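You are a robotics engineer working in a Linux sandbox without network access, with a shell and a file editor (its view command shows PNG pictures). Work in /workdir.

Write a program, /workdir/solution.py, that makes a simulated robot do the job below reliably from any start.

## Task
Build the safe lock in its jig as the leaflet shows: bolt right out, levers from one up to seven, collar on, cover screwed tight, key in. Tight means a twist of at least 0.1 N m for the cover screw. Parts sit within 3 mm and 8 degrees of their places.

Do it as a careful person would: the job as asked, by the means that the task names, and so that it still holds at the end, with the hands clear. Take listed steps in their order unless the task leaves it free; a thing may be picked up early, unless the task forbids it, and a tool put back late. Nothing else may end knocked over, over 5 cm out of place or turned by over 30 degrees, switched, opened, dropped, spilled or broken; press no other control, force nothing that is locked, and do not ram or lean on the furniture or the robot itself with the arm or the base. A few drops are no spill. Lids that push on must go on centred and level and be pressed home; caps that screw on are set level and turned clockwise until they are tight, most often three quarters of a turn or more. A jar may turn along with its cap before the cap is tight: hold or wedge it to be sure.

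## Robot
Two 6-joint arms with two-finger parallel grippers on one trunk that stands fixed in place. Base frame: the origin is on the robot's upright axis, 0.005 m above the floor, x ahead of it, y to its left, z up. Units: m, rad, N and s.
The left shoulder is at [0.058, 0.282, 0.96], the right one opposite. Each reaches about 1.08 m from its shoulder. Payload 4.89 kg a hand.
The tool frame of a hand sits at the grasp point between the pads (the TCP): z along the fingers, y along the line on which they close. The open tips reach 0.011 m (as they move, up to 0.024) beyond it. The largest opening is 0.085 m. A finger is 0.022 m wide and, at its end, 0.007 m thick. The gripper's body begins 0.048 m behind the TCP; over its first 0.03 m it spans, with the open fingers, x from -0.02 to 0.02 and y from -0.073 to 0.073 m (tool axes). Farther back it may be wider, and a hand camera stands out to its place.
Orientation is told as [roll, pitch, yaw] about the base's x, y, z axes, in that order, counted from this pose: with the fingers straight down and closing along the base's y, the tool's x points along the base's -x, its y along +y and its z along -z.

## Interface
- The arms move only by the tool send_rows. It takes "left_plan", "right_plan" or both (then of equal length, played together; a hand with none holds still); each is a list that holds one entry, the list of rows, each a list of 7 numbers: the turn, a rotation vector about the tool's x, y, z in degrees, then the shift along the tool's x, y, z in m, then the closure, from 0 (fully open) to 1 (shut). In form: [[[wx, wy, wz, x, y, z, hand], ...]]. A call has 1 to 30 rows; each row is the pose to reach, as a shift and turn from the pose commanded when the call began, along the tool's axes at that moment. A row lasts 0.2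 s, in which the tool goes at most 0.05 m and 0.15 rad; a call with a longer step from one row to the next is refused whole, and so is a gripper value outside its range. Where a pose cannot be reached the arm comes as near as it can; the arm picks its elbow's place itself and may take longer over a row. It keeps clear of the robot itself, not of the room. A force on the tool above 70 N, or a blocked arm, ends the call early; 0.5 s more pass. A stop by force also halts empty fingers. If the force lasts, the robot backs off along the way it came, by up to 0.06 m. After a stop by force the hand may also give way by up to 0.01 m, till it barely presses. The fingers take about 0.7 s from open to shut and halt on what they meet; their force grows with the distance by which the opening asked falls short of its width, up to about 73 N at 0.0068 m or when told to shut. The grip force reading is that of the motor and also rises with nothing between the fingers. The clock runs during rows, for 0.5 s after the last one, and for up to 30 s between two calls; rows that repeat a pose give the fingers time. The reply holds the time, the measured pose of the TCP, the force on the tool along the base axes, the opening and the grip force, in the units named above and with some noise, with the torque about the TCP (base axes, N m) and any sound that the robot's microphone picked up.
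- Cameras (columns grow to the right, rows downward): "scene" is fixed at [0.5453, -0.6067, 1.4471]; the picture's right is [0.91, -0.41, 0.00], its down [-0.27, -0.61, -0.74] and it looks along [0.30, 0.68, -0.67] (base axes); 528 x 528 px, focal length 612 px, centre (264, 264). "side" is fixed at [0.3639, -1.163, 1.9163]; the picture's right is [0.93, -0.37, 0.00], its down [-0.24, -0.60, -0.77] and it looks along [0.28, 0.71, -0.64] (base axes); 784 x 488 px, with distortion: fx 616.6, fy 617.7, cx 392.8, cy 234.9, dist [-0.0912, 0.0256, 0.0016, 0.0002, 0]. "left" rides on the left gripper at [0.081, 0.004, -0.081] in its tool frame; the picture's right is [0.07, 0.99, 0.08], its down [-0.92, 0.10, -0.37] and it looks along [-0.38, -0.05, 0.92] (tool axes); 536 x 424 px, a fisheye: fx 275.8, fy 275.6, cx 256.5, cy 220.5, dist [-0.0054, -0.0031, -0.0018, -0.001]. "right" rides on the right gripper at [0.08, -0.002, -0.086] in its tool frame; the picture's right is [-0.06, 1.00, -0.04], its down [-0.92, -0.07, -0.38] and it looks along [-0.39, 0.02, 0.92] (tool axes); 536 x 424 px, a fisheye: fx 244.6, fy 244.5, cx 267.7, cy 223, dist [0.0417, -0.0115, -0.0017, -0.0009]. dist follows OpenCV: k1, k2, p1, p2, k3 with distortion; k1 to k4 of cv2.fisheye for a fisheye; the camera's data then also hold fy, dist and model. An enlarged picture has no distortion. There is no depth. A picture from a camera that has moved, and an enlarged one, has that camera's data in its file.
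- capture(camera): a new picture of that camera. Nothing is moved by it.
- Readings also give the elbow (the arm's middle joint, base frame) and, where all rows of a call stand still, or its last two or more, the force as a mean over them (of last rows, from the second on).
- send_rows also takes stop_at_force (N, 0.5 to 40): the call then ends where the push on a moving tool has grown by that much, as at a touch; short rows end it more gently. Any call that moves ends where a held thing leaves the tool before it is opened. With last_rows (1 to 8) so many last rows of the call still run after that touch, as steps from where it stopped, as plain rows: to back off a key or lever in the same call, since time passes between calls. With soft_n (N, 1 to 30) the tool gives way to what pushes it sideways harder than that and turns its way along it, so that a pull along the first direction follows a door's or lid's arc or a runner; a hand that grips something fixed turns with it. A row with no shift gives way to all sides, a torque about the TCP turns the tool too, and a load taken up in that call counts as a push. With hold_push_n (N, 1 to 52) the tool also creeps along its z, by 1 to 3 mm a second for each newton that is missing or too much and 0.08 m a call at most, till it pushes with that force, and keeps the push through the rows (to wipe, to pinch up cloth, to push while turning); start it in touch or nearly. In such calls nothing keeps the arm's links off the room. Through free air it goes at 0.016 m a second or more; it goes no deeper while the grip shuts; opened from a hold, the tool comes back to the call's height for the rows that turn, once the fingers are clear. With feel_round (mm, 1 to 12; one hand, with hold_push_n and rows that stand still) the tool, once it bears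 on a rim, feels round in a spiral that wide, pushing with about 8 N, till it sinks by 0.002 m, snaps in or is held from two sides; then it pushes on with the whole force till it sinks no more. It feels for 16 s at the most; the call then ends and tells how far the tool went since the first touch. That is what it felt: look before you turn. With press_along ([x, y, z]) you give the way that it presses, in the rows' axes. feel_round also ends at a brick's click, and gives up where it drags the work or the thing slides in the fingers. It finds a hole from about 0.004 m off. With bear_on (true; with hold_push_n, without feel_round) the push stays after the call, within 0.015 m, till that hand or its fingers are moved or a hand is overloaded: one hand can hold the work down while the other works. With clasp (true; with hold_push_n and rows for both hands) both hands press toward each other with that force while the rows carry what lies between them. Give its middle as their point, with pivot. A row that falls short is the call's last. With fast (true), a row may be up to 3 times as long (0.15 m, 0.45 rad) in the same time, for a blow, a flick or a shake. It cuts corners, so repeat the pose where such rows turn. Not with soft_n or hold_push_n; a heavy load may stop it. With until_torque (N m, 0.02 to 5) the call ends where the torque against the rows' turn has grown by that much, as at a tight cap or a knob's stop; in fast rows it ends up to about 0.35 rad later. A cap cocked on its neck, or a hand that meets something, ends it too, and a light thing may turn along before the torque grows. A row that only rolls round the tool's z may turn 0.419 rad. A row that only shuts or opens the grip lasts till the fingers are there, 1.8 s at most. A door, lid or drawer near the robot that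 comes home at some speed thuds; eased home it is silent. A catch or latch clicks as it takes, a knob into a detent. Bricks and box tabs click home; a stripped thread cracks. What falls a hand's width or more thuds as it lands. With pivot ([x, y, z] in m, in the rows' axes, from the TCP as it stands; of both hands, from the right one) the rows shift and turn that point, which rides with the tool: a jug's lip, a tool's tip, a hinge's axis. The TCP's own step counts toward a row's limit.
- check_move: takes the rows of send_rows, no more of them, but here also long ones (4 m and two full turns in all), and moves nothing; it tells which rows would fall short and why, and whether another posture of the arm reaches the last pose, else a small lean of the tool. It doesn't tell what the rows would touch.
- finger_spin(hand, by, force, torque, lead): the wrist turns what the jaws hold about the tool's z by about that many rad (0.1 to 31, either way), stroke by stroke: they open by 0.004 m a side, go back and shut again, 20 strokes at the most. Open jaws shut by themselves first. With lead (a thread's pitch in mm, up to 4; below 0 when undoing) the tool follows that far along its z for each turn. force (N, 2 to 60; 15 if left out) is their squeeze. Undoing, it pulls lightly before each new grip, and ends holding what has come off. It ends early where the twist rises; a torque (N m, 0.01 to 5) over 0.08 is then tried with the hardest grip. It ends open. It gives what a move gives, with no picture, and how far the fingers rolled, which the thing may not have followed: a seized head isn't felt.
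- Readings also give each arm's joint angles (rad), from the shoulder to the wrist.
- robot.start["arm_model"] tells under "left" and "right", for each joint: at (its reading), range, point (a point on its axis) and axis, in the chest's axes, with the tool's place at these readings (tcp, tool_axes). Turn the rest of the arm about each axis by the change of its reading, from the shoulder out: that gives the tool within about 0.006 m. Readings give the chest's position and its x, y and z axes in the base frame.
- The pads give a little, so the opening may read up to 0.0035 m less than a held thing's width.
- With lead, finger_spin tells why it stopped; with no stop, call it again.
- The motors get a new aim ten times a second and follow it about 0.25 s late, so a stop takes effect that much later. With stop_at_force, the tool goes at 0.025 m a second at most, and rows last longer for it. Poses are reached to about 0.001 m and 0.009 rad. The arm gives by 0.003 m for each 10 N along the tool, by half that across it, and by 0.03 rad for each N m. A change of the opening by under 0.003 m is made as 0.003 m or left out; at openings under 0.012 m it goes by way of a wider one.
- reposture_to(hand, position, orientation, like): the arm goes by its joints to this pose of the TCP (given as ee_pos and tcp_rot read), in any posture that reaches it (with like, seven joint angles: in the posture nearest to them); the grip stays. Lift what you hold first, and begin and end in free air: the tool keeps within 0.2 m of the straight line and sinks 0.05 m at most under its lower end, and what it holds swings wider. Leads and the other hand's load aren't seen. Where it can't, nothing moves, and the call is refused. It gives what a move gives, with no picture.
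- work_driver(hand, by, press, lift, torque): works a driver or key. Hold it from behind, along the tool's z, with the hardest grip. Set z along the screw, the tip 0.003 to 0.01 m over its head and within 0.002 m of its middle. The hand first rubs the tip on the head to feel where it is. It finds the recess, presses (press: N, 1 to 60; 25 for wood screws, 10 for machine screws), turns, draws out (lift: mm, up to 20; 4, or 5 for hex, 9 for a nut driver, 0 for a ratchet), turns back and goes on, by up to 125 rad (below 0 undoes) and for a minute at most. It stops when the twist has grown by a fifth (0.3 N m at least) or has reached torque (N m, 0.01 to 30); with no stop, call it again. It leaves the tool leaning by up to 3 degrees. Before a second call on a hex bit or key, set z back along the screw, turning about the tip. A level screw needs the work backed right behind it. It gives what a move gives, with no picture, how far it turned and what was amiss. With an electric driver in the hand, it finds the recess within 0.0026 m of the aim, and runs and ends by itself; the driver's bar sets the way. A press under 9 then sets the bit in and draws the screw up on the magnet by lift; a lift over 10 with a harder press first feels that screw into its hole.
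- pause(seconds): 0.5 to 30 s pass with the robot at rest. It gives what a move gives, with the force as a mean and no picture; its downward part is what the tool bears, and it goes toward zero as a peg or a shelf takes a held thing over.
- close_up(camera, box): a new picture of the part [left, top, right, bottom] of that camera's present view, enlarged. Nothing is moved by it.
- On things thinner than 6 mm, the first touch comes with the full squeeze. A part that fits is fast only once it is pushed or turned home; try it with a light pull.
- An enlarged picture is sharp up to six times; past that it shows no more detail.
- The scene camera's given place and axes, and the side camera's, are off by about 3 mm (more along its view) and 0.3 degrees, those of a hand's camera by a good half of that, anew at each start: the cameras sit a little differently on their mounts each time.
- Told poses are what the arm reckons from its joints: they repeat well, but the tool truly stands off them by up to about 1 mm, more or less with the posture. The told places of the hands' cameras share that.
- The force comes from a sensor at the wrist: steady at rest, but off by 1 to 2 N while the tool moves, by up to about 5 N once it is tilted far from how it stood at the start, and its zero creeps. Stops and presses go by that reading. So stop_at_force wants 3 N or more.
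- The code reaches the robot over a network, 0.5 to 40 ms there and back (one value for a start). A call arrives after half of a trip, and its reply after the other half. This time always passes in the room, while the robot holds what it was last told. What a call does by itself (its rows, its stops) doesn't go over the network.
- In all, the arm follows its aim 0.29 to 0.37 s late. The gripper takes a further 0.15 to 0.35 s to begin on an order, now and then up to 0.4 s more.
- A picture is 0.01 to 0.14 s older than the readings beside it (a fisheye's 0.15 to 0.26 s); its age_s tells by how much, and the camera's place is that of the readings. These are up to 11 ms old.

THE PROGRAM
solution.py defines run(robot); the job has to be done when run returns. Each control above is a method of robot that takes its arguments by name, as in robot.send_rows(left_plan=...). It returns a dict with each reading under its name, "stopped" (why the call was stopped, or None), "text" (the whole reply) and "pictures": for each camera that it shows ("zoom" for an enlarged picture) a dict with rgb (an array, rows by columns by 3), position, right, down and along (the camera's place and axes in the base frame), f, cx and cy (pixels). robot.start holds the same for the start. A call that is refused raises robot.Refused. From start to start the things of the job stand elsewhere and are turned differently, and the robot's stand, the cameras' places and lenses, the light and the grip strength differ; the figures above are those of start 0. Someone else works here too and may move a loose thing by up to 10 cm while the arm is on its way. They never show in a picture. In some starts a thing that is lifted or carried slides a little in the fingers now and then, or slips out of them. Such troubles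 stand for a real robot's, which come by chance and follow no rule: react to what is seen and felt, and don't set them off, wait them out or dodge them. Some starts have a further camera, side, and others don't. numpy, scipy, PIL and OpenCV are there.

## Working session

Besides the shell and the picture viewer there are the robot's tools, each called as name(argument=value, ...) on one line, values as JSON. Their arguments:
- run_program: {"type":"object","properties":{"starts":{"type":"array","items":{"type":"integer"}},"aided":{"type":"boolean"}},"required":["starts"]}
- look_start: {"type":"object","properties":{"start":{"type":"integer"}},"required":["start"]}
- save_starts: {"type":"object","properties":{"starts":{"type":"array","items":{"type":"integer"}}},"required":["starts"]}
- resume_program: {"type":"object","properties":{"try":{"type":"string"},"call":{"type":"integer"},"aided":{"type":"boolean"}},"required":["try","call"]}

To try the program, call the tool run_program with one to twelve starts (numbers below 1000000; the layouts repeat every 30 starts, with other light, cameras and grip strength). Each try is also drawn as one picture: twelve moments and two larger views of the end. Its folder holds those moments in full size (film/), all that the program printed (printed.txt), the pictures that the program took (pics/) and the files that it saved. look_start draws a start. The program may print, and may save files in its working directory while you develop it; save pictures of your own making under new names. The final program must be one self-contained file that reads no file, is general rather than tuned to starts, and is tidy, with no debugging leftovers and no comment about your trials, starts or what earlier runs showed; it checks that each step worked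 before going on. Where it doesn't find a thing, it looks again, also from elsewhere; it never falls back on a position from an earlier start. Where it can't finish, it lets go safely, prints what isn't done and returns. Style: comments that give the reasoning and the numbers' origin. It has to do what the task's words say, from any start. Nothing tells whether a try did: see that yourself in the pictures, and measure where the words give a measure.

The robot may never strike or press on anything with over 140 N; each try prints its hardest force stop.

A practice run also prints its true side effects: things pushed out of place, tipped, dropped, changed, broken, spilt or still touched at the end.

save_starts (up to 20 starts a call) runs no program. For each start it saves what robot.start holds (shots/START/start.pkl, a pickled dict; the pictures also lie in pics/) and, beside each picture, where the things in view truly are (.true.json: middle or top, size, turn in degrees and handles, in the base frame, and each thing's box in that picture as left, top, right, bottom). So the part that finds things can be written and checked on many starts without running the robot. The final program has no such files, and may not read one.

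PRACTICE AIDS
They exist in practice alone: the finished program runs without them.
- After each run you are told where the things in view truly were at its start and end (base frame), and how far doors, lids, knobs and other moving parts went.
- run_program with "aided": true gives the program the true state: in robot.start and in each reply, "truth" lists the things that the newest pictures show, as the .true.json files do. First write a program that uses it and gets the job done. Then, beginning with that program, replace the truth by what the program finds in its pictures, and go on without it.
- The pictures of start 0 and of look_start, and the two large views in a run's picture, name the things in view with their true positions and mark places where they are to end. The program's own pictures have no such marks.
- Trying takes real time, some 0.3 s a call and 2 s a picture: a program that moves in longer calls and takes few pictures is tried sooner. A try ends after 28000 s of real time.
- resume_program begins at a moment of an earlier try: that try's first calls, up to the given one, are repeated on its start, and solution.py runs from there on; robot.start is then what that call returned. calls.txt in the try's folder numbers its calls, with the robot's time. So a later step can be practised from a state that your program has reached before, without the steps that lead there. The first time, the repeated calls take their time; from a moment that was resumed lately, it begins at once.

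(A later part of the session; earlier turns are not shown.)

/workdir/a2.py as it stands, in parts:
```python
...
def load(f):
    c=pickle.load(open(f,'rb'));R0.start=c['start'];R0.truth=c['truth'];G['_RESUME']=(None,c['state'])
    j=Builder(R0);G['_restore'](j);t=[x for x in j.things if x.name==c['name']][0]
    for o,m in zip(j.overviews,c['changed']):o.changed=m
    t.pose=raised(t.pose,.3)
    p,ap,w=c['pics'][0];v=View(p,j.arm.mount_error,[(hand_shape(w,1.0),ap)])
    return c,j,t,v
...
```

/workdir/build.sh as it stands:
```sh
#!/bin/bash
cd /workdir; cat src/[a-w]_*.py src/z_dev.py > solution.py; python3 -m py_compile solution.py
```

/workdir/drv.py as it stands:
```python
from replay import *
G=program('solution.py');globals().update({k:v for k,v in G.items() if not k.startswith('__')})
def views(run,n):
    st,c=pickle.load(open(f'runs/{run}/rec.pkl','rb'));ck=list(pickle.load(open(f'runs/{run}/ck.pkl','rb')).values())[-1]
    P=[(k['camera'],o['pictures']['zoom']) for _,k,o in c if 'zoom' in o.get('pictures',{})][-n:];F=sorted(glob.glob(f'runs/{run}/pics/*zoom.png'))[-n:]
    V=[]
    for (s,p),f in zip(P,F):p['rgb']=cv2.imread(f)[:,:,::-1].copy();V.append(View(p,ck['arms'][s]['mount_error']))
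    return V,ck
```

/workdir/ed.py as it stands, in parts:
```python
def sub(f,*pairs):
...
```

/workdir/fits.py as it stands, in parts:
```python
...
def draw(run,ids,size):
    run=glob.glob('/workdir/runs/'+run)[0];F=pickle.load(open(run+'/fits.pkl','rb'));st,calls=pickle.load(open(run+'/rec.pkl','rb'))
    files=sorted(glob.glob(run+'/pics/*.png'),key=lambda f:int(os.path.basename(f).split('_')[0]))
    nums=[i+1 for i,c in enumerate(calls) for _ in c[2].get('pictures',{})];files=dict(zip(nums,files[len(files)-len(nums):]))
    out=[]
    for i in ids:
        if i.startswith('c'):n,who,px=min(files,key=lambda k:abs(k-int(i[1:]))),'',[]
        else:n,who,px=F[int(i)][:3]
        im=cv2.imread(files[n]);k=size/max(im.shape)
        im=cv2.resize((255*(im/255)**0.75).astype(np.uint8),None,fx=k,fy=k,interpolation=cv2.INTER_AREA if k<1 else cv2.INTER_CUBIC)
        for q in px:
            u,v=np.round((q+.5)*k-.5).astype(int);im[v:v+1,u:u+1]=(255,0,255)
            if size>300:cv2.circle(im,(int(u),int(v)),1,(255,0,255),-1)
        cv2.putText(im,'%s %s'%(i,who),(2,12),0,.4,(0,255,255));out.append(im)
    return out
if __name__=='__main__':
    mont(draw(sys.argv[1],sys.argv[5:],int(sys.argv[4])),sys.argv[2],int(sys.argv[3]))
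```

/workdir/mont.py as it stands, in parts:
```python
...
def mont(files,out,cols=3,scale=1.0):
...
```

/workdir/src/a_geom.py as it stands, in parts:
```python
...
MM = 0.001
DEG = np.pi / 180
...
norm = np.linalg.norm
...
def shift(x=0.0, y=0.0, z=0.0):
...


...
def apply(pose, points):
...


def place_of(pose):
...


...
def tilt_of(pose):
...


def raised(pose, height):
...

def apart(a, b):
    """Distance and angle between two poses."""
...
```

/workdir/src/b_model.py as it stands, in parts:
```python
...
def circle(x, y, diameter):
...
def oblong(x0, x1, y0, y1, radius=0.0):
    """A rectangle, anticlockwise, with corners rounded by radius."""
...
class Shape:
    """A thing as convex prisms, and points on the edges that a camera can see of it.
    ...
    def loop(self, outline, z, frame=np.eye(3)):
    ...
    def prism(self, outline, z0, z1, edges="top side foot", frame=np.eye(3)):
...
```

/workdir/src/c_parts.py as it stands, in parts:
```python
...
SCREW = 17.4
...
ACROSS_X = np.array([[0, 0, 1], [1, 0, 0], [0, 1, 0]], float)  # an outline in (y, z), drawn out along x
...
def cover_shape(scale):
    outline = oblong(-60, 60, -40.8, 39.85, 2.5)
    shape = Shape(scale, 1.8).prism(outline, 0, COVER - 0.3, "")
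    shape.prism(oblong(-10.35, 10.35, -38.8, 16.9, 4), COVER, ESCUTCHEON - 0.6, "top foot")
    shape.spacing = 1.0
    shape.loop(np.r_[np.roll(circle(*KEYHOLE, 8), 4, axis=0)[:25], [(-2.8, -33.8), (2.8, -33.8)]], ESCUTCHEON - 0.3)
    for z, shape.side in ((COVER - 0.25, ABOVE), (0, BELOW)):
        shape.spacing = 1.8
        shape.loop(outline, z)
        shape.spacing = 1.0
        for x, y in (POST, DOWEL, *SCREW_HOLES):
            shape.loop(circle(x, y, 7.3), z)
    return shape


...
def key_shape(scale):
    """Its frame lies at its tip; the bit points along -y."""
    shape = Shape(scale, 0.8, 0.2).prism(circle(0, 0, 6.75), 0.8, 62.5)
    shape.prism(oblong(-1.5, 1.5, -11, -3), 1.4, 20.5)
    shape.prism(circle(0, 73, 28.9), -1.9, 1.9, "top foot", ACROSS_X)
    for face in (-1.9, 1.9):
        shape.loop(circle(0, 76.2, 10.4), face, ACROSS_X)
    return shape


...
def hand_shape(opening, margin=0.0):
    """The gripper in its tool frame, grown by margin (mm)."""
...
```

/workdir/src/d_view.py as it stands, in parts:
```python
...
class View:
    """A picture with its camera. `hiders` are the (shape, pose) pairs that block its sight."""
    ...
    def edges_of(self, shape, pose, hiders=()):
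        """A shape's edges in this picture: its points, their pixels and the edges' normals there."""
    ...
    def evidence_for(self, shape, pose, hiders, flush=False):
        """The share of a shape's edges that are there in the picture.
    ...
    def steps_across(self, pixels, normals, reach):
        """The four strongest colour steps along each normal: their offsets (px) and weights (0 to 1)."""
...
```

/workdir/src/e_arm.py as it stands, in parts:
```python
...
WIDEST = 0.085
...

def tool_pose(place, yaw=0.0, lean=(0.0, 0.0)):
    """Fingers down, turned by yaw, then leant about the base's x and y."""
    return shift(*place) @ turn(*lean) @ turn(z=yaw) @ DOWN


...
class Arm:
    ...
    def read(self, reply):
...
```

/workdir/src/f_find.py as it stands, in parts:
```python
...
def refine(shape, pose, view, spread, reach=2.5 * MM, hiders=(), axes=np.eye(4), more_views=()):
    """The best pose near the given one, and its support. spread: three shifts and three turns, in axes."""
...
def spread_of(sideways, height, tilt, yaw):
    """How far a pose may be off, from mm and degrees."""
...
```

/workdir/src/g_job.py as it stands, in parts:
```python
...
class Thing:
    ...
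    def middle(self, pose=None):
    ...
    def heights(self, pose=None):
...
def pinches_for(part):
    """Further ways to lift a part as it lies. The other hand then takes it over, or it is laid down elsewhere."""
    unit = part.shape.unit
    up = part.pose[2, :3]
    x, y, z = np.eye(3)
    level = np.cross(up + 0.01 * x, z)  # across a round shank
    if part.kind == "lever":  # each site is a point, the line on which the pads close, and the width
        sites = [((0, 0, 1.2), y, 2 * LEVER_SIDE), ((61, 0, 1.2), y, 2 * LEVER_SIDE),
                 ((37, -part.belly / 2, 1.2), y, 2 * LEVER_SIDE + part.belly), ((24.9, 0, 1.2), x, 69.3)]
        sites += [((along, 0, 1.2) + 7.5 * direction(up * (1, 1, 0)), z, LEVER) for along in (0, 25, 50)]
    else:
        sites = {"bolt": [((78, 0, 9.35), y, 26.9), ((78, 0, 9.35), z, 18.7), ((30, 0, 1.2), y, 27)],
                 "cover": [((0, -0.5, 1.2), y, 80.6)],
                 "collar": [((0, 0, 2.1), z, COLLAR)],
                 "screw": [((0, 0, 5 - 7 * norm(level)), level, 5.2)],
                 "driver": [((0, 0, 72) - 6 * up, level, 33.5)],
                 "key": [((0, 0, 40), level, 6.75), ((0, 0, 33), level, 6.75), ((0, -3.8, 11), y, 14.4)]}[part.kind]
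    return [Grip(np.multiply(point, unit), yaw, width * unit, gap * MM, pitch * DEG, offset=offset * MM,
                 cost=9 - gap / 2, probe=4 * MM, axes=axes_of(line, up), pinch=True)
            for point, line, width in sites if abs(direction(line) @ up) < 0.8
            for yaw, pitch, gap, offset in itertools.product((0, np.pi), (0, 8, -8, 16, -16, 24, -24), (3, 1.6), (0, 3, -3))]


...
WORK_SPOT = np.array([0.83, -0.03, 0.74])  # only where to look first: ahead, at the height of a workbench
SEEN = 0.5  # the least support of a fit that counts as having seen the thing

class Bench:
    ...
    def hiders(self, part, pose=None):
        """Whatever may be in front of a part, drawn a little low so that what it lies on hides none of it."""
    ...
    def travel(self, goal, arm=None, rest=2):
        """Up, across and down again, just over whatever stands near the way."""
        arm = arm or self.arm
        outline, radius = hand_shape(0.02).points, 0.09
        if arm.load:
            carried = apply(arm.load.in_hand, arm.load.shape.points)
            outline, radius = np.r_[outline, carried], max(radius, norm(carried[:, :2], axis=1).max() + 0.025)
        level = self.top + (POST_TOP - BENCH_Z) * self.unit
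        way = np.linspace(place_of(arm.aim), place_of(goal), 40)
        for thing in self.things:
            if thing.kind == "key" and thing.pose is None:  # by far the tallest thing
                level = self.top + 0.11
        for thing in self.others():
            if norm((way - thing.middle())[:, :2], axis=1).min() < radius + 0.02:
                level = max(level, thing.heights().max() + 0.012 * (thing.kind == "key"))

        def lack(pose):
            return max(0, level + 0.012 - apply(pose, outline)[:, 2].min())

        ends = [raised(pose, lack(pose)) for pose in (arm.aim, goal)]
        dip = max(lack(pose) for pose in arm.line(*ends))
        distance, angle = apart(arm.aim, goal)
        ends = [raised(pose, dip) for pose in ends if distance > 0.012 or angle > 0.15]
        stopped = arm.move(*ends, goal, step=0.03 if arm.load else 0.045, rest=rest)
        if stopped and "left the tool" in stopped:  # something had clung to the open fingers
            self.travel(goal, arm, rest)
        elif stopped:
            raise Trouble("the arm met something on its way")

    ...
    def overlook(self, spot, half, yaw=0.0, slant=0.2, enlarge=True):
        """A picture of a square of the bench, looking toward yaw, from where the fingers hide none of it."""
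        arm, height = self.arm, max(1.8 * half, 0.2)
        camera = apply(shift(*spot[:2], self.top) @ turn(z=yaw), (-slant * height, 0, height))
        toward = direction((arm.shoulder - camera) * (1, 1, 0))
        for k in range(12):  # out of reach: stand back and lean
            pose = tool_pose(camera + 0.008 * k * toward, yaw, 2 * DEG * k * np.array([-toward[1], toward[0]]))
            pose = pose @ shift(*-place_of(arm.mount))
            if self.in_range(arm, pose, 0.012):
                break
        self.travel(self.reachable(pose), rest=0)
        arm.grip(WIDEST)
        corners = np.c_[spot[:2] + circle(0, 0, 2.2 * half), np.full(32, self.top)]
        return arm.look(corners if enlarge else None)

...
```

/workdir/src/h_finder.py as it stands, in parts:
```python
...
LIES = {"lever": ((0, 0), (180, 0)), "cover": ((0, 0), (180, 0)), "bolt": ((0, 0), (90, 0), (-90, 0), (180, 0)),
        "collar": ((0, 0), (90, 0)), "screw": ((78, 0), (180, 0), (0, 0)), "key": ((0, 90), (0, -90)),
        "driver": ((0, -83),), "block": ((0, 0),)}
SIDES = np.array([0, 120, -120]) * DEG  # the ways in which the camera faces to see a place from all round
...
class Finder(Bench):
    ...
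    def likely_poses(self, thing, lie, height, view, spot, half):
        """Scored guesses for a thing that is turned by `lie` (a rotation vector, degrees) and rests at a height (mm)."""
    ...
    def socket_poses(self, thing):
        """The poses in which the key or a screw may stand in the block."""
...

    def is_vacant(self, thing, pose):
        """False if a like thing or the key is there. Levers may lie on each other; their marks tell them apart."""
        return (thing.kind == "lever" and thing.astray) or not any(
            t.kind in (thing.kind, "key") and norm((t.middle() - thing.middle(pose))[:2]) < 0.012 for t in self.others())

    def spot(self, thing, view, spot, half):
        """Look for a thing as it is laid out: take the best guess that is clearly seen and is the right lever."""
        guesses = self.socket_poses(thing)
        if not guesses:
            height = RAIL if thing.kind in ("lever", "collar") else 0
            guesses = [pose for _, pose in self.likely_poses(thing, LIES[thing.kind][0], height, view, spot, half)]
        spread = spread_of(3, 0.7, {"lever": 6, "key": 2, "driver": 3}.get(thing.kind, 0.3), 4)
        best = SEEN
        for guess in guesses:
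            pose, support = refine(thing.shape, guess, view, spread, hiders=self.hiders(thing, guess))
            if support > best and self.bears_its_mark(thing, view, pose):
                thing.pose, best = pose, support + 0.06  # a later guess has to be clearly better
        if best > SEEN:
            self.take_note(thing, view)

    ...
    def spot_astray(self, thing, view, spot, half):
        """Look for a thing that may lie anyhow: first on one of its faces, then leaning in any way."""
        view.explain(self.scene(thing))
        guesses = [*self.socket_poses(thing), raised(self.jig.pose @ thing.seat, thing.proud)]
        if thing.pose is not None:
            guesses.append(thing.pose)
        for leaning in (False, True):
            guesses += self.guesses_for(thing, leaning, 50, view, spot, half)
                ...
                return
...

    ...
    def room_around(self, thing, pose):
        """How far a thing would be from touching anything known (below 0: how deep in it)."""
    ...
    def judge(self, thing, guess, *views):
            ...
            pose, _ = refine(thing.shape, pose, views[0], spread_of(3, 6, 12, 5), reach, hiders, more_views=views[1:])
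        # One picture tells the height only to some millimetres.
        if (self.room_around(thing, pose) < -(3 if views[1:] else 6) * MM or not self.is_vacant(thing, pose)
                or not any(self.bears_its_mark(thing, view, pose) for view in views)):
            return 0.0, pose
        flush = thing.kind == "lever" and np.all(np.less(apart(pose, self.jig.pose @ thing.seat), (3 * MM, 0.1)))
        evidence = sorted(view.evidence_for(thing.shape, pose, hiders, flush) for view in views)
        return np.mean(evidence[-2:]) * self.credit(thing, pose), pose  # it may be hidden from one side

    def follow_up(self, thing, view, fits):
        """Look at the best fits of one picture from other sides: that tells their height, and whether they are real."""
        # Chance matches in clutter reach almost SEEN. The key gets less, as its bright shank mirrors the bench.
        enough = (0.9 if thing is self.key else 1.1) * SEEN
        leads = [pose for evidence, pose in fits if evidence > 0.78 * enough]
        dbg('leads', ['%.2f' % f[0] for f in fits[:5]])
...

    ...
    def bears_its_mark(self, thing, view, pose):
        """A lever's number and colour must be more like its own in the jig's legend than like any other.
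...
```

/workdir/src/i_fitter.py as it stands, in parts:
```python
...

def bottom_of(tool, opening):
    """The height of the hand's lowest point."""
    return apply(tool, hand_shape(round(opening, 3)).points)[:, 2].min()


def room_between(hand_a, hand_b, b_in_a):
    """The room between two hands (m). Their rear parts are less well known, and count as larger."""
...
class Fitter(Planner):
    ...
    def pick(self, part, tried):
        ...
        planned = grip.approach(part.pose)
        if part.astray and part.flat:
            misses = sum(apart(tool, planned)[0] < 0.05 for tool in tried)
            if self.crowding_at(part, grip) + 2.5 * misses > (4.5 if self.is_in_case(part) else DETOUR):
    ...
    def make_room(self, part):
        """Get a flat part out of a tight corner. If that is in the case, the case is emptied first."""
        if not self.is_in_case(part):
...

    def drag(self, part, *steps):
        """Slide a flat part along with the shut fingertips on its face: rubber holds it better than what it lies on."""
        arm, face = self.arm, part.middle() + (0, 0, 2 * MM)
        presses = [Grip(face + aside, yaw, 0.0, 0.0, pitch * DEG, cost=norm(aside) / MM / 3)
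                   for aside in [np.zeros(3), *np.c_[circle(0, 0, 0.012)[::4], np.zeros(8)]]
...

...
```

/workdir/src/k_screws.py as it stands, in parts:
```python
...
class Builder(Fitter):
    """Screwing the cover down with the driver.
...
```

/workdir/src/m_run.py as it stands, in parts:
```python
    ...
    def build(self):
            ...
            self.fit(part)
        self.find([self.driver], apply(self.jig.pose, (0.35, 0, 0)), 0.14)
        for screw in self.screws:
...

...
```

View /workdir/v/a.png

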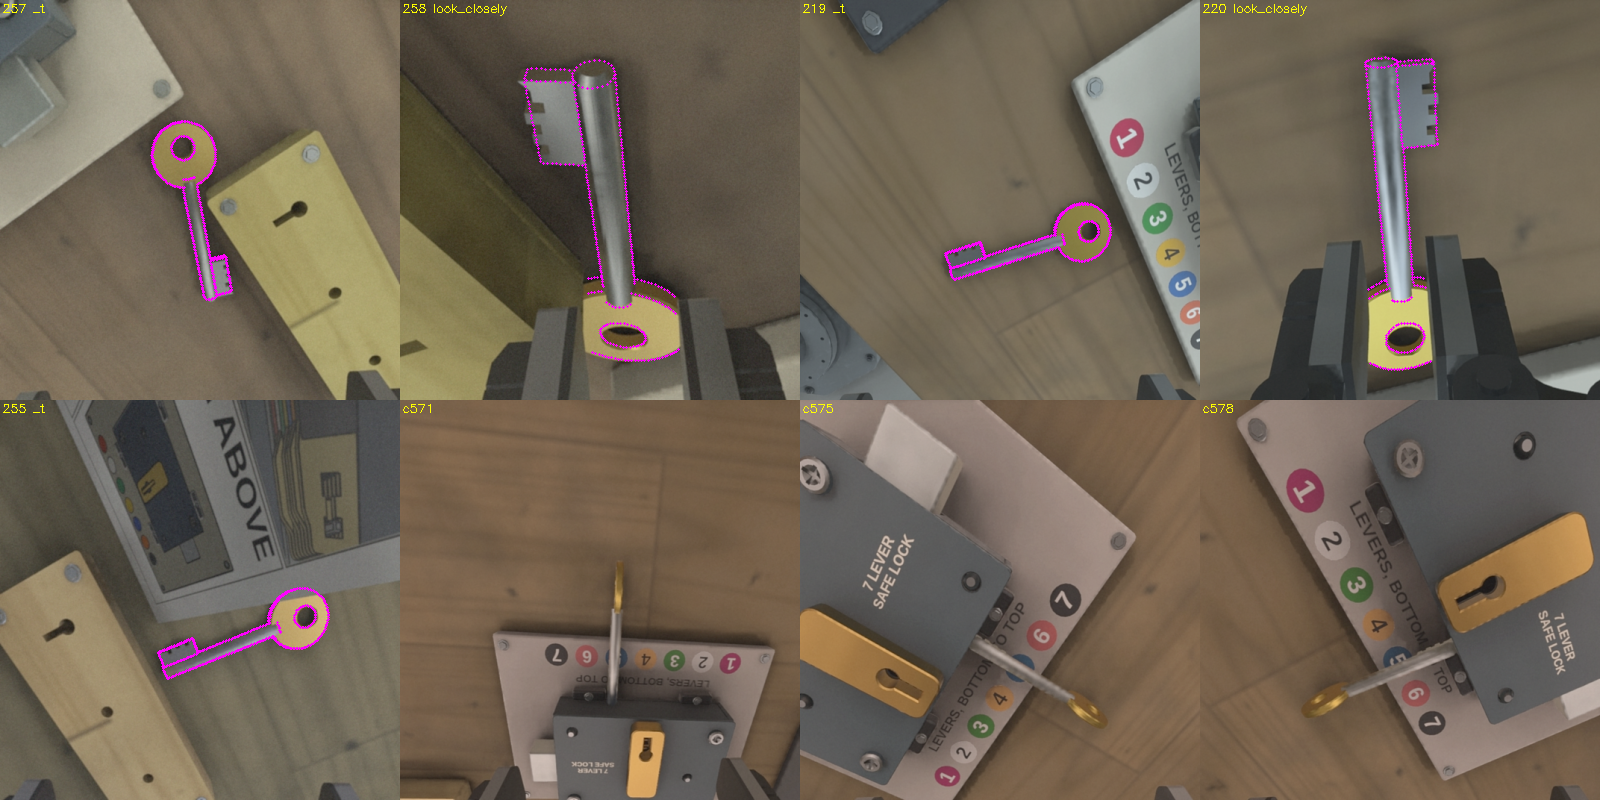

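```bash
cd /workdir && ./build.sh && cat > kv.py <<'E'
"""views of recorded calls"""
from drv import *
import functools
@functools.cache
def load(run):
    run=glob.glob('/workdir/runs/'+run)[0];st,calls=pickle.load(open(run+'/rec.pkl','rb'))
    files=sorted(glob.glob(run+'/pics/*.png'),key=lambda f:int(os.path.basename(f).split('_')[0]))
    nums=[i+1 for i,c in enumerate(calls) for _ in c[2].get('pictures',{})]
    return st,calls,dict(zip(nums,files[len(files)-len(nums):])),pickle.load(open(run+'/ck.pkl','rb')),pickle.load(open(run+'/fits.pkl','rb'))
class R0:n=0;clock=0;truth=[]
G['_ROB'][0]=R0
def job(run,ck):
    st,calls,files,CK,F=load(run);R0.start=st;G['_RESUME']=(None,CK[ck]);j=Builder(R0);G['_restore'](j);return j
def view(run,n,j):
    st,calls,files,CK,F=load(run);n=min(files,key=lambda k:abs(k-n));_,k,o=calls[n-1];s=k['camera']
    p=dict(list(o['pictures'].values())[0]);p['rgb']=cv2.imread(files[n])[:,:,::-1].copy()
    a=getattr(j,s);a.read([c[2] for c in calls[:n] if s+'_ee_pos' in c[2]][-1]);R0.truth=o.get('truth')
    return View(p,a.mount_error,[(hand_shape(a.width,1.),a.pose)])
def paint(v,shape,pose,hiders=(),size=500,pad=25):
    _,px,nm=v.edges_of(shape,pose,hiders);o,w=v.steps_across(px,nm,2);met=np.minimum(1,1.5*(w*(abs(o)<1.1)).max(1))
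    c=(px.min(0)+px.max(0))/2;h=(px.max(0)-c).max()+pad;k=size/2/h
    im=cv2.warpAffine(v.lens['rgb'][:,:,::-1],np.array([[k,0,size/2-k*c[0]],[0,k,size/2-k*c[1]]]),(size,size),flags=cv2.INTER_CUBIC)
    im=(255*(im/255)**.7).astype(np.uint8)
    for q,m in zip(px,met):cv2.circle(im,tuple(np.rint((q-c)*k+size/2).astype(int).tolist()),1,(0,255,0) if m>.7 else (0,255,255) if m>.2 else (0,0,255),-1)
    return im
E
python3 - <<'E'
from kv import *
out=[]
for run,i in(('034_start66',257),('034_start72',219),('034_start67',255)):
    j=job(run,'key');n,_,_,pose,_=load(run)[4][i];v=view(run,n,j);out.append(paint(v,j.key.shape,pose));print(v.size,v.grain,v.lens['f']/apart(pose,v.pose)[0]*MM)
mont(out,'v/a.png',3)
E
```

```text
[536 536] 1.3760247230529785 2.4748619943740224
[536 536] 0.7257236242294312 2.368362376738301
[536 536] 1.4206976890563965 2.429833675902949
```

View /workdir/v/a.png

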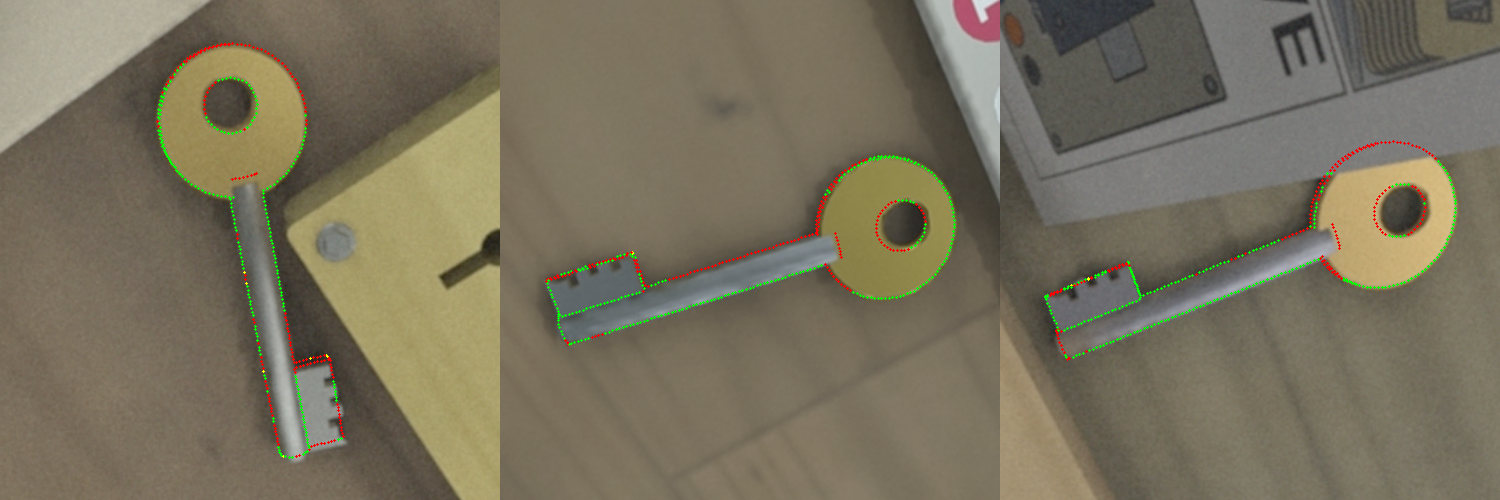

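```bash
cd /workdir && cat > k4.py <<'E'
from kv import *
np.set_printoptions(precision=2,suppress=True,linewidth=170)
def ks(scale,p):
    d,z0,z1,by,b0,b1,bt,cz,D,T,hz,hd=p
    shape=Shape(scale,0.8,0.2).prism(circle(0,0,d),z0,z1)
    shape.prism(oblong(-bt,bt,-by,-3),b0,b1)
    shape.prism(circle(0,cz,D),-T,T,"top foot",ACROSS_X)
    for face in(-T,T):
        shape.side=(np.sign(face),0,0);shape.loop(circle(0,hz,hd),face,ACROSS_X)
    return shape
p0=np.array([6.75,.8,62.5,11,1.4,20.5,1.5,73,28.9,1.9,76.2,10.4])
S=[]
for run,i,ns in(('034_start66',257,[922,926,929]),('034_start66',258,[932]),('034_start72',219,[722,726,729]),('034_start72',220,[731]),('034_start72',223,[738]),('034_start72',225,[742]),('034_start72',226,[750]),('035_start98',185,[588,592,635,638])):
    j=job(run,'key');pose=load(run)[4][i][3];j.key.pose=pose
    S.append([j.scale,pose,[view(run,n,j) for n in ns],j.hiders(j.key)])
def score(p,upd=False):
    t=[]
    for s in S:
        sh=ks(s[0],p);pose,sup=refine(sh,s[1],s[2][0],spread_of(2,2,3,3),1.5*MM,s[3],more_views=s[2][1:])
        e=[]
        for v in s[2]:
            _,px,nm=v.edges_of(sh,pose,s[3]);o,w=v.steps_across(px,nm,4);k=max(.7,.2*MM*v.lens['f']/apart(pose,v.pose)[0])
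            e.append((w*np.exp(-.5*(o/k)**2)).max(1).mean())
        t.append(np.mean(e))
        if upd:s[1]=pose
    return np.array(t)
if __name__=='__main__':
    p=p0.copy();p[[2,5,8]]=61,19.6,28.4;print(score(p0));score(p,1);best=score(p,1).mean()
    for step in(.6,.3,.3,.15,.15):
        for k in range(12):
            if k==1:continue
            for sg in(1,-1):
                q=p.copy();q[k]+=sg*step;s=score(q).mean()
                if s>best:best,p=s,q;break
        print(p,score(p,1),flush=True);best=score(p).mean()
    mont([paint(v,ks(s[0],p),s[1],s[3],380) for s in S for v in s[2][-1:]],'v/a.png',4)
E
time python3 k4.py
```

```text
[0.43 0.72 0.45 0.5  0.68 0.71 0.82 0.6 ]
[ 6.75  0.8  61.6  11.6   0.8  19.6   1.5  73.   27.8   1.9  76.8  10.4 ] [0.57 0.82 0.59 0.62 0.72 0.74 0.83 0.65]
[ 6.75  0.8  61.3  11.6   0.8  19.6   1.5  73.   28.1   1.9  76.8  10.7 ] [0.58 0.84 0.59 0.62 0.78 0.72 0.82 0.66]
[ 6.75  0.8  61.3  11.6   0.8  19.6   1.5  73.   28.1   1.9  76.8  10.7 ] [0.58 0.84 0.59 0.63 0.78 0.72 0.82 0.66]
[ 6.75  0.8  61.45 11.6   0.65 19.6   1.5  72.85 27.95  2.05 76.65 10.7 ] [0.57 0.84 0.58 0.65 0.79 0.73 0.83 0.68]
[ 6.75  0.8  61.45 11.6   0.65 19.6   1.5  72.85 27.95  2.05 76.65 10.7 ] [0.57 0.84 0.58 0.65 0.79 0.73 0.83 0.68]
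real	0m31.918s
user	0m31.878s
sys	0m0.244s
```

View /workdir/v/a.png

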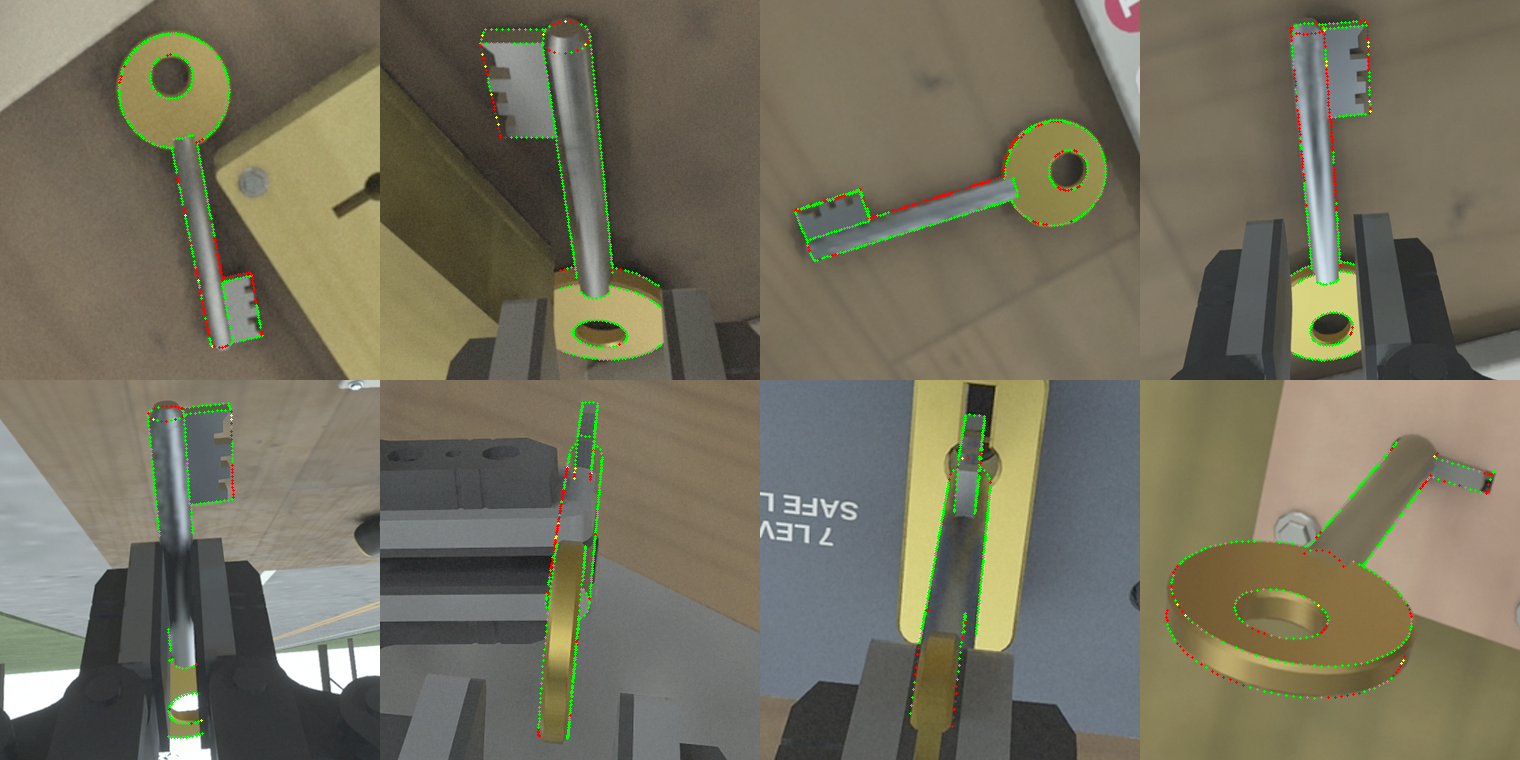

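```bash
cd /workdir && cat ed.py && cp -r src old/src_035 && python3 - <<'E'
from ed import *
sub('src/c_parts.py','''0.8, 62.5)
    shape.prism(oblong(-1.5, 1.5, -11, -3), 1.4, 20.5)
    shape.prism(circle(0, 73, 28.9), -1.9, 1.9, "top foot", ACROSS_X)
    for face in (-1.9, 1.9):
        shape.loop(circle(0, 76.2, 10.4), face, ACROSS_X)
''','''0.8, 61.8)
    shape.prism(oblong(-1.5, 1.5, -11.6, -3), 1.1, 20)
    shape.prism(circle(0, 73.3, 28), -2, 2, "top foot", ACROSS_X)
    for face in (-2, 2):
        shape.side = (face, 0, 0)
        shape.loop(circle(0, 77.1, 10.7), face, ACROSS_X)
''')
sub('src/g_job.py','''                 "screw": [((0, 0, 5 - 7 * norm(level)), level, 5.2)],
''','''                 "screw": [((0, 0, 5 - 7 * norm(level)), level, 5.2), ((0, 0, 15), level, 10.3),
                           ((0, 0, 20), level, 10.3), ((0, 0, 8.7), z, SCREW)],
''')
sub('src/g_job.py','''((0, -3.8, 11), y, 14.4)]}[part.kind]''','''((0, -3.8, 11), y, 14.4),
                         ((0, 0, 76), y, 28)]}[part.kind]''')
sub('src/g_job.py','''        for thing in self.things:
            if thing.kind == "key" and thing.pose is None:  # by far the tallest thing
                level = self.top + 0.11
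''','''        if any(thing.kind == "key" and not thing.known for thing in self.things):
            level = self.top + KEY_HEIGHT
''')
sub('src/g_job.py','''SEEN = 0.5 ''','''KEY_HEIGHT = 0.11  # over the bench, with a margin. The upright key is by far the tallest thing
SEEN = 0.5 ''')
sub('src/g_job.py','''            pose = pose @ shift(*-place_of(arm.mount))
''','''            pose = pose @ shift(*-place_of(arm.mount))
            pose = raised(pose, max(0, self.top + KEY_HEIGHT - bottom_of(pose, WIDEST)))
''')
sub('src/i_fitter.py','''def bottom_of(tool, opening):
    """The height of the hand's lowest point."""
    return apply(tool, hand_shape(round(opening, 3)).points)[:, 2].min()


''','')
sub('src/e_arm.py','''def tool_pose(''','''def bottom_of(tool, opening):
    """The height of the hand's lowest point."""
    return apply(tool, hand_shape(round(opening, 3)).points)[:, 2].min()


def tool_pose(''')
sub('src/h_finder.py','''"key": ((0, 90), (0, -90)),
        "driver"''','''"key": ((0, 90), (0, -90), (90, 0)),
        "driver"''')
sub('src/h_finder.py','''    def is_vacant(self''','''    def berths(self, thing):
        return [*self.socket_poses(thing), raised(self.jig.pose @ thing.seat, thing.proud)]

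    def is_vacant(self''')
sub('src/h_finder.py','''        guesses = [*self.socket_poses(thing), raised(self.jig.pose @ thing.seat, thing.proud)]
''','''        guesses = self.berths(thing)
''')
sub('src/h_finder.py','''        # One picture tells the height only to some millimetres.
        if (self.room_around(thing, pose) < -(3 if views[1:] else 6) * MM or not self.is_vacant(thing, pose)
                or not any(self.bears_its_mark(thing, view, pose) for view in views)):
            return 0.0, pose
        flush = thing.kind == "lever" and np.all(np.less(apart(pose, self.jig.pose @ thing.seat), (3 * MM, 0.1)))
        evidence = sorted(view.evidence_for(thing.shape, pose, hiders, flush) for view in views)
''','''        # Only in a socket or its seat can it stick in something. One picture tells the height only to some millimetres.
        berthed = any(np.all(np.less(apart(pose, berth), (4 * MM, 0.15))) for berth in self.berths(thing))
        possible = berthed or self.room_around(thing, pose) > -(3 if views[1:] else 6) * MM
        if not (possible and self.is_vacant(thing, pose) and any(self.bears_its_mark(thing, v, pose) for v in views)):
            return 0.0, pose
        evidence = sorted(view.evidence_for(thing.shape, pose, hiders, berthed and thing.kind == "lever") for view in views)
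''')
sub('src/h_finder.py','''        # Chance matches in clutter reach almost SEEN. The key gets less, as its bright shank mirrors the bench.
        enough = (0.9 if thing is self.key else 1.1) * SEEN
''','''        enough = 1.1 * SEEN  # chance matches in clutter reach about SEEN
''')
sub('src/h_finder.py','''            guesses = [pose for _, pose in self.likely_poses(thing, LIES[thing.kind][0], height, view, spot, half)]
''','''            guesses = [pose for _, pose in self.likely_poses(thing, LIES[thing.kind][0], height, view, spot, half)
                       if self.room_around(thing, pose) > -6 * MM]
''')
sub('src/m_run.py','(0.35, 0, 0)), 0.14)','(0.37, -0.02, 0)), 0.17)')
sub('src/i_fitter.py','''        if part.astray and part.flat:
''','''        if part.astray and (part.flat or (part.kind in ("screw", "key") and tilt_of(part.pose) > 45 * DEG)):
''')
sub('src/i_fitter.py','''"""Get a flat part out of a tight corner.''','''"""Get a small part out of a tight corner.''')
sub('src/i_fitter.py','''        """Slide a flat part along with the shut fingertips on its face: rubber holds it better than what it lies on."""
        arm, face = self.arm, part.middle() + (0, 0, 2 * MM)
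''','''        """Slide a part along with the shut fingertips on top: rubber holds it better than what it lies on."""
        arm, face = self.arm, part.middle() + (0, 0, 2 * MM)
        if part.kind == "screw":
            face = apply(part.pose, part.shape.points[part.heights().argmax()])
''')
E
./build.sh; cat > k5.py <<'E'
"""offline three-view test: RUN checkpoint thing firstview followups..."""
from kv import *
import time
np.set_printoptions(precision=1,suppress=True,linewidth=170)
def test(run,ck,name,ns,prep=None):
    j=job(run,ck);t=[x for x in j.things if x.name==name][0];t.home=t.pose;t.known=False;t.astray=True;t.pose=raised(t.pose,.03)
    j.credit=lambda *a:1.0
    V=[view(run,n,j) for n in ns];q=V[1:]*4;j.overlook=lambda *a,**k:q.pop(0);v=V[0]
    z=v.pose[:3,2];spot=place_of(v.pose)+z*(j.top-v.pose[2,3])/z[2];G['_LOG'].clear()
    j.spot_astray(t,v,spot,.11);print(run,*G['_LOG'],sep='\n   ')
if __name__=='__main__':
    test('034_start64','key','key',[571,575,578]);test('034_start66','key','key',[922,926,929]);test('034_start72','key','key',[722,726,729]);test('035_start98','key','key',[585,588,592]);test('035_start98','key','key',[612,616,619]);test('035_start98','key','key',[678,689,693])
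E
python3 k5.py
```

```text
def sub(f,*pairs):
    import glob
    p=glob.glob(f'/workdir/src/{f}*')[0];s=open(p).read()
    for a,b in zip(pairs[::2],pairs[1::2]):
        assert s.count(a)==1,(f,s.count(a),a)
        s=s.replace(a,b)
    open(p,'w').write(s)
def between(f,a,b,new):
    import glob
    p=glob.glob(f'/workdir/src/{f}*')[0];s=open(p).read();i=s.index(a);j=s.index(b,i+1) if b else len(s)
    open(p,'w').write(s[:i]+new+s[j:])
034_start64
   [0 0s] leads ['0.58', '0.53', '0.53', '0.53', '0.53']
   [0 0s] astray key 14 12 sup 0.40 (751.3 -12.0 766.3 y3.3 t90.7) credit 1.00 room 5.0
   [0 0s] astray key 6 8 sup 0.39 (744.8 -97.8 766.5 y-2.9 t90.6) credit 1.00 room 5.4
   [0 0s] leads ['0.79', '0.77', '0.76', '0.75', '0.75']
   [0 0s] astray key 16 28 sup 0.47 (745.3 -95.8 766.1 y176.1 t90.9) credit 1.00 room 3.3
   [0 0s]   fit#0 _t sup 0.32 (745.3 -95.8 766.1 y176.1 t90.9) moved 0.0mm 0.0deg
   [0 0s] NOTE astray key True 54.2s err [-1.8 45.3 -0.6] yaw 176/-95 tilt 91/98
034_start66
   [0 0s] leads ['0.62', '0.53', '0.52', '0.51', '0.49']
   [0 0s] astray key 0 10 sup 0.56 (882.0 -214.5 746.7 y160.3 t90.7) credit 1.00 room -2.8
   [0 0s]   fit#1 _t sup 0.54 (882.0 -214.5 746.7 y160.3 t90.7) moved 0.0mm 0.0deg
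   [0 0s] NOTE astray key True 11.0s err [ 0.4 -0.5 -0.9] yaw 160/156 tilt 91/90
034_start72
   [0 0s] leads ['0.57', '0.57', '0.54', '0.49', '0.47']
   [0 0s] astray key 14 8 sup 0.59 (661.9 41.2 744.7 y68.8 t90.7) credit 1.00 room -0.8
   [0 0s]   fit#2 _t sup 0.57 (661.9 41.2 744.7 y68.8 t90.7) moved 0.0mm 0.0deg
   [0 0s] NOTE astray key True 10.3s err [-0.  -0.4 -0.8] yaw 69/75 tilt 91/90
035_start98
   [0 0s] leads ['0.57', '0.53', '0.52', '0.50', '0.49']
   [0 0s] astray key 17 10 sup 0.40 (1007.9 -141.5 735.4 y111.1 t86.5) credit 1.00 room -2.6
   [0 0s] astray key 8 9 sup 0.36 (869.2 -222.4 746.5 y-161.0 t90.5) credit 1.00 room 1.2
   [0 0s] leads ['0.64', '0.64', '0.62', '0.61', '0.61']
   [0 0s] astray key 1 27 sup 0.46 (872.3 -216.5 824.3 y-124.3 t129.2) credit 1.00 room 2.3
   [0 0s]   fit#3 _t sup 0.15 (872.3 -216.5 824.3 y-124.3 t129.2) moved 0.0mm 0.0deg
   [0 0s] NOTE astray key True 45.3s err [-14.9  12.5  11. ] yaw -124/-95 tilt 129/0
035_start98
   [0 0s] leads ['0.60', '0.58', '0.58', '0.57', '0.57']
   [0 0s] astray key 2 19 sup 0.38 (991.5 -204.6 736.5 y167.0 t89.4) credit 1.00 room -1.5
   [0 0s] astray key 1 1 sup 0.42 (913.6 -250.6 770.6 y-93.0 t1.5) credit 1.00 room 10.9
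   [0 0s] leads ['0.74', '0.73', '0.69', '0.67', '0.66']
   [0 0s] astray key 20 7 sup 0.46 (961.7 -252.2 752.1 y-92.0 t44.0) credit 1.00 room 3.7
   [0 0s]   fit#4 _t sup 0.13 (961.7 -252.2 752.1 y-92.0 t44.0) moved 0.0mm 0.0deg
   [0 0s] NOTE astray key True 43.7s err [16.6 -0.  -0.8] yaw -92/-95 tilt 44/0
035_start98
   [0 0s] leads ['0.59', '0.59', '0.57', '0.56', '0.56']
   [0 0s] astray key 4 19 sup 0.43 (991.0 -206.0 736.3 y159.9 t89.2) credit 1.00 room -1.8
   [0 0s] astray key 3 1 sup 0.36 (908.1 -250.7 774.8 y-92.7 t8.9) credit 1.00 room 14.6
   [0 0s] leads ['0.75', '0.74', '0.73', '0.72', '0.72']
   [0 0s] astray key 11 17 sup 0.42 (962.0 -206.1 789.7 y-3.3 t103.0) credit 1.00 room 24.5
   [0 0s] astray key 1 10 sup 0.46 (965.1 -251.0 739.2 y-90.2 t42.2) credit 1.00 room -1.9
   [0 0s]   fit#5 _t sup 0.12 (965.1 -251.0 739.2 y-90.2 t42.2) moved 0.0mm 0.0deg
   [0 0s] NOTE astray key True 46.1s err [ 21.    0.4 -12.7] yaw -90/-95 tilt 42/0Traceback (most recent call last):
  File "<stdin>", line 2, in <module>
  File "/workdir/ed.py", line 3, in sub
    p=glob.glob(f'/workdir/src/{f}*')[0];s=open(p).read()
      ~~~~~~~~~~~~~~~~~~~~~~~~~~~~~~~^^^
IndexError: list index out of range
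```

```bash
cd /workdir && python3 - <<'E'
from ed import *
sub('c_','''0.8, 62.5)
    shape.prism(oblong(-1.5, 1.5, -11, -3), 1.4, 20.5)
    shape.prism(circle(0, 73, 28.9), -1.9, 1.9, "top foot", ACROSS_X)
    for face in (-1.9, 1.9):
        shape.loop(circle(0, 76.2, 10.4), face, ACROSS_X)
''','''0.8, 61.8)
    shape.prism(oblong(-1.5, 1.5, -11.6, -3), 1.1, 20)
    shape.prism(circle(0, 73.3, 28), -2, 2, "top foot", ACROSS_X)
    for face in (-2, 2):
        shape.side = (face, 0, 0)
        shape.loop(circle(0, 77.1, 10.7), face, ACROSS_X)
''')
sub('g_','''                 "screw": [((0, 0, 5 - 7 * norm(level)), level, 5.2)],
''','''                 "screw": [((0, 0, 5 - 7 * norm(level)), level, 5.2), ((0, 0, 15), level, 10.3),
                           ((0, 0, 20), level, 10.3), ((0, 0, 8.7), z, SCREW)],
''','''((0, -3.8, 11), y, 14.4)]}[part.kind]''','''((0, -4, 11), y, 14.8),
                         ((0, 0, 76), y, 28)]}[part.kind]''','''        for thing in self.things:
            if thing.kind == "key" and thing.pose is None:  # by far the tallest thing
                level = self.top + 0.11
''','''        if any(thing.kind == "key" and not thing.known for thing in self.things):
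            level = self.top + KEY_HEIGHT
''','''SEEN = 0.5 ''','''KEY_HEIGHT = 0.11  # over the bench, with a margin. The upright key is by far the tallest thing
SEEN = 0.5 ''','''            pose = pose @ shift(*-place_of(arm.mount))
''','''            pose = pose @ shift(*-place_of(arm.mount))
            pose = raised(pose, max(0, self.top + KEY_HEIGHT - bottom_of(pose, WIDEST)))
''')
sub('i_','''def bottom_of(tool, opening):
    """The height of the hand's lowest point."""
    return apply(tool, hand_shape(round(opening, 3)).points)[:, 2].min()


''','','''        if part.astray and part.flat:
''','''        if part.astray and (part.flat or (part.kind in ("screw", "key") and tilt_of(part.pose) > 45 * DEG)):
''','''"""Get a flat part out of a tight corner.''','''"""Get a small part out of a tight corner.''','''        """Slide a flat part along with the shut fingertips on its face: rubber holds it better than what it lies on."""
        arm, face = self.arm, part.middle() + (0, 0, 2 * MM)
''','''        """Slide a part along with the shut fingertips on top: rubber holds it better than what it lies on."""
        arm, face = self.arm, part.middle() + (0, 0, 2 * MM)
        if part.kind == "screw":
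            face = apply(part.pose, part.shape.points[part.heights().argmax()])
''')
sub('e_','''def tool_pose(''','''def bottom_of(tool, opening):
    """The height of the hand's lowest point."""
    return apply(tool, hand_shape(round(opening, 3)).points)[:, 2].min()


def tool_pose(''')
sub('h_','''"key": ((0, 90), (0, -90)),
        "driver"''','''"key": ((0, 90), (0, -90), (90, 0)),
        "driver"''','''    def is_vacant(self''','''    def berths(self, thing):
        return [*self.socket_poses(thing), raised(self.jig.pose @ thing.seat, thing.proud)]

    def is_vacant(self''','''        guesses = [*self.socket_poses(thing), raised(self.jig.pose @ thing.seat, thing.proud)]
''','''        guesses = self.berths(thing)
''','''        # One picture tells the height only to some millimetres.
        if (self.room_around(thing, pose) < -(3 if views[1:] else 6) * MM or not self.is_vacant(thing, pose)
                or not any(self.bears_its_mark(thing, view, pose) for view in views)):
            return 0.0, pose
        flush = thing.kind == "lever" and np.all(np.less(apart(pose, self.jig.pose @ thing.seat), (3 * MM, 0.1)))
        evidence = sorted(view.evidence_for(thing.shape, pose, hiders, flush) for view in views)
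''','''        # Only in a socket or its seat can it stick in something. One picture tells the height only to some millimetres.
        berthed = any(np.all(np.less(apart(pose, berth), (4 * MM, 0.15))) for berth in self.berths(thing))
        possible = berthed or self.room_around(thing, pose) > -(3 if views[1:] else 6) * MM
        if not (possible and self.is_vacant(thing, pose) and any(self.bears_its_mark(thing, v, pose) for v in views)):
            return 0.0, pose
        evidence = sorted(view.evidence_for(thing.shape, pose, hiders, berthed and thing.kind == "lever") for view in views)
''','''        # Chance matches in clutter reach almost SEEN. The key gets less, as its bright shank mirrors the bench.
        enough = (0.9 if thing is self.key else 1.1) * SEEN
''','''        enough = 1.1 * SEEN  # chance matches in clutter reach about SEEN
''','''            guesses = [pose for _, pose in self.likely_poses(thing, LIES[thing.kind][0], height, view, spot, half)]
''','''            guesses = [pose for _, pose in self.likely_poses(thing, LIES[thing.kind][0], height, view, spot, half)
                       if self.room_around(thing, pose) > -6 * MM]
''')
sub('m_','(0.35, 0, 0)), 0.14)','(0.37, -0.02, 0)), 0.17)')
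E
./build.sh; python3 k5.py
```

```text
034_start64
   [0 0s] leads ['0.75', '0.72', '0.71', '0.70', '0.70']
   [0 0s] astray key 12 16 sup 0.49 (745.4 -94.1 765.6 y176.1 t89.9) credit 1.00 room 4.5
   [0 0s] astray key 11 1 sup 0.64 (792.7 -100.8 771.9 y-95.5 t98.1) credit 1.00 room -0.5
   [0 0s]   fit#0 _t sup 0.70 (792.7 -100.8 771.9 y-95.5 t98.1) moved 0.0mm 0.0deg
   [0 0s] NOTE astray key True 18.3s err [-0.8  0.3 -0.3] yaw -95/-95 tilt 98/98
034_start66
   [0 0s] leads ['0.71', '0.66', '0.64', '0.59', '0.53']
   [0 0s] astray key 1 14 sup 0.73 (881.9 -214.9 746.9 y158.0 t90.2) credit 1.00 room -0.8
   [0 0s]   fit#1 _t sup 0.78 (881.9 -214.9 746.9 y158.0 t90.2) moved 0.0mm 0.0deg
   [0 0s] NOTE astray key True 11.3s err [ 0.1 -1.  -0.2] yaw 158/156 tilt 90/90
034_start72
   [0 0s] leads ['0.77', '0.76', '0.73', '0.70', '0.69']
   [0 0s] astray key 25 8 sup 0.74 (661.9 41.2 744.3 y76.5 t89.8) credit 1.00 room -0.4
   [0 0s]   fit#2 _t sup 0.72 (661.9 41.2 744.3 y76.5 t89.8) moved 0.0mm 0.0deg
   [0 0s] NOTE astray key True 11.6s err [-0.1 -0.3 -0.6] yaw 77/75 tilt 90/90
035_start98
   [0 0s] leads ['0.69', '0.66', '0.55', '0.55', '0.55']
   [0 0s] astray key 12 13 sup 0.74 (913.7 -250.4 740.7 y84.8 t0.2) credit 1.00 room -12.6
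   [0 0s]   fit#3 _t sup 0.78 (913.7 -250.4 740.7 y84.8 t0.2) moved 0.0mm 0.0deg
   [0 0s] NOTE astray key True 10.6s err [-0.2  0.4  0.4] yaw 85/-95 tilt 0/0
035_start98
   [0 0s] leads ['0.70', '0.65', '0.62', '0.61', '0.58']
   [0 0s] astray key 26 3 sup 0.74 (913.8 -250.9 741.2 y-94.9 t0.1) credit 1.00 room -12.3
   [0 0s]   fit#4 _t sup 0.91 (913.8 -250.9 741.2 y-94.9 t0.1) moved 0.0mm 0.0deg
   [0 0s] NOTE astray key True 9.2s err [-0.2  0.   0.9] yaw -95/-95 tilt 0/0
035_start98
   [0 0s] leads ['0.63', '0.61', '0.60', '0.58', '0.56']
   [0 0s] astray key 6 27 sup 0.39 (991.1 -205.6 735.9 y140.9 t88.8) credit 1.00 room -2.1
   [0 0s] astray key 4 2 sup 0.34 (878.7 -266.1 740.4 y-6.1 t42.0) credit 1.00 room -1.2
   [0 0s] leads ['0.72', '0.70', '0.57', '0.56', '0.56']
   [0 0s] astray key 15 4 sup 0.45 (886.6 -250.0 837.6 y-90.8 t147.6) credit 1.00 room 0.3
   [0 0s] astray key 0 15 sup 0.42 (961.9 -206.4 789.8 y-3.5 t104.4) credit 1.00 room 23.3
   [0 0s] NOTE astray key False 48.5s 
```

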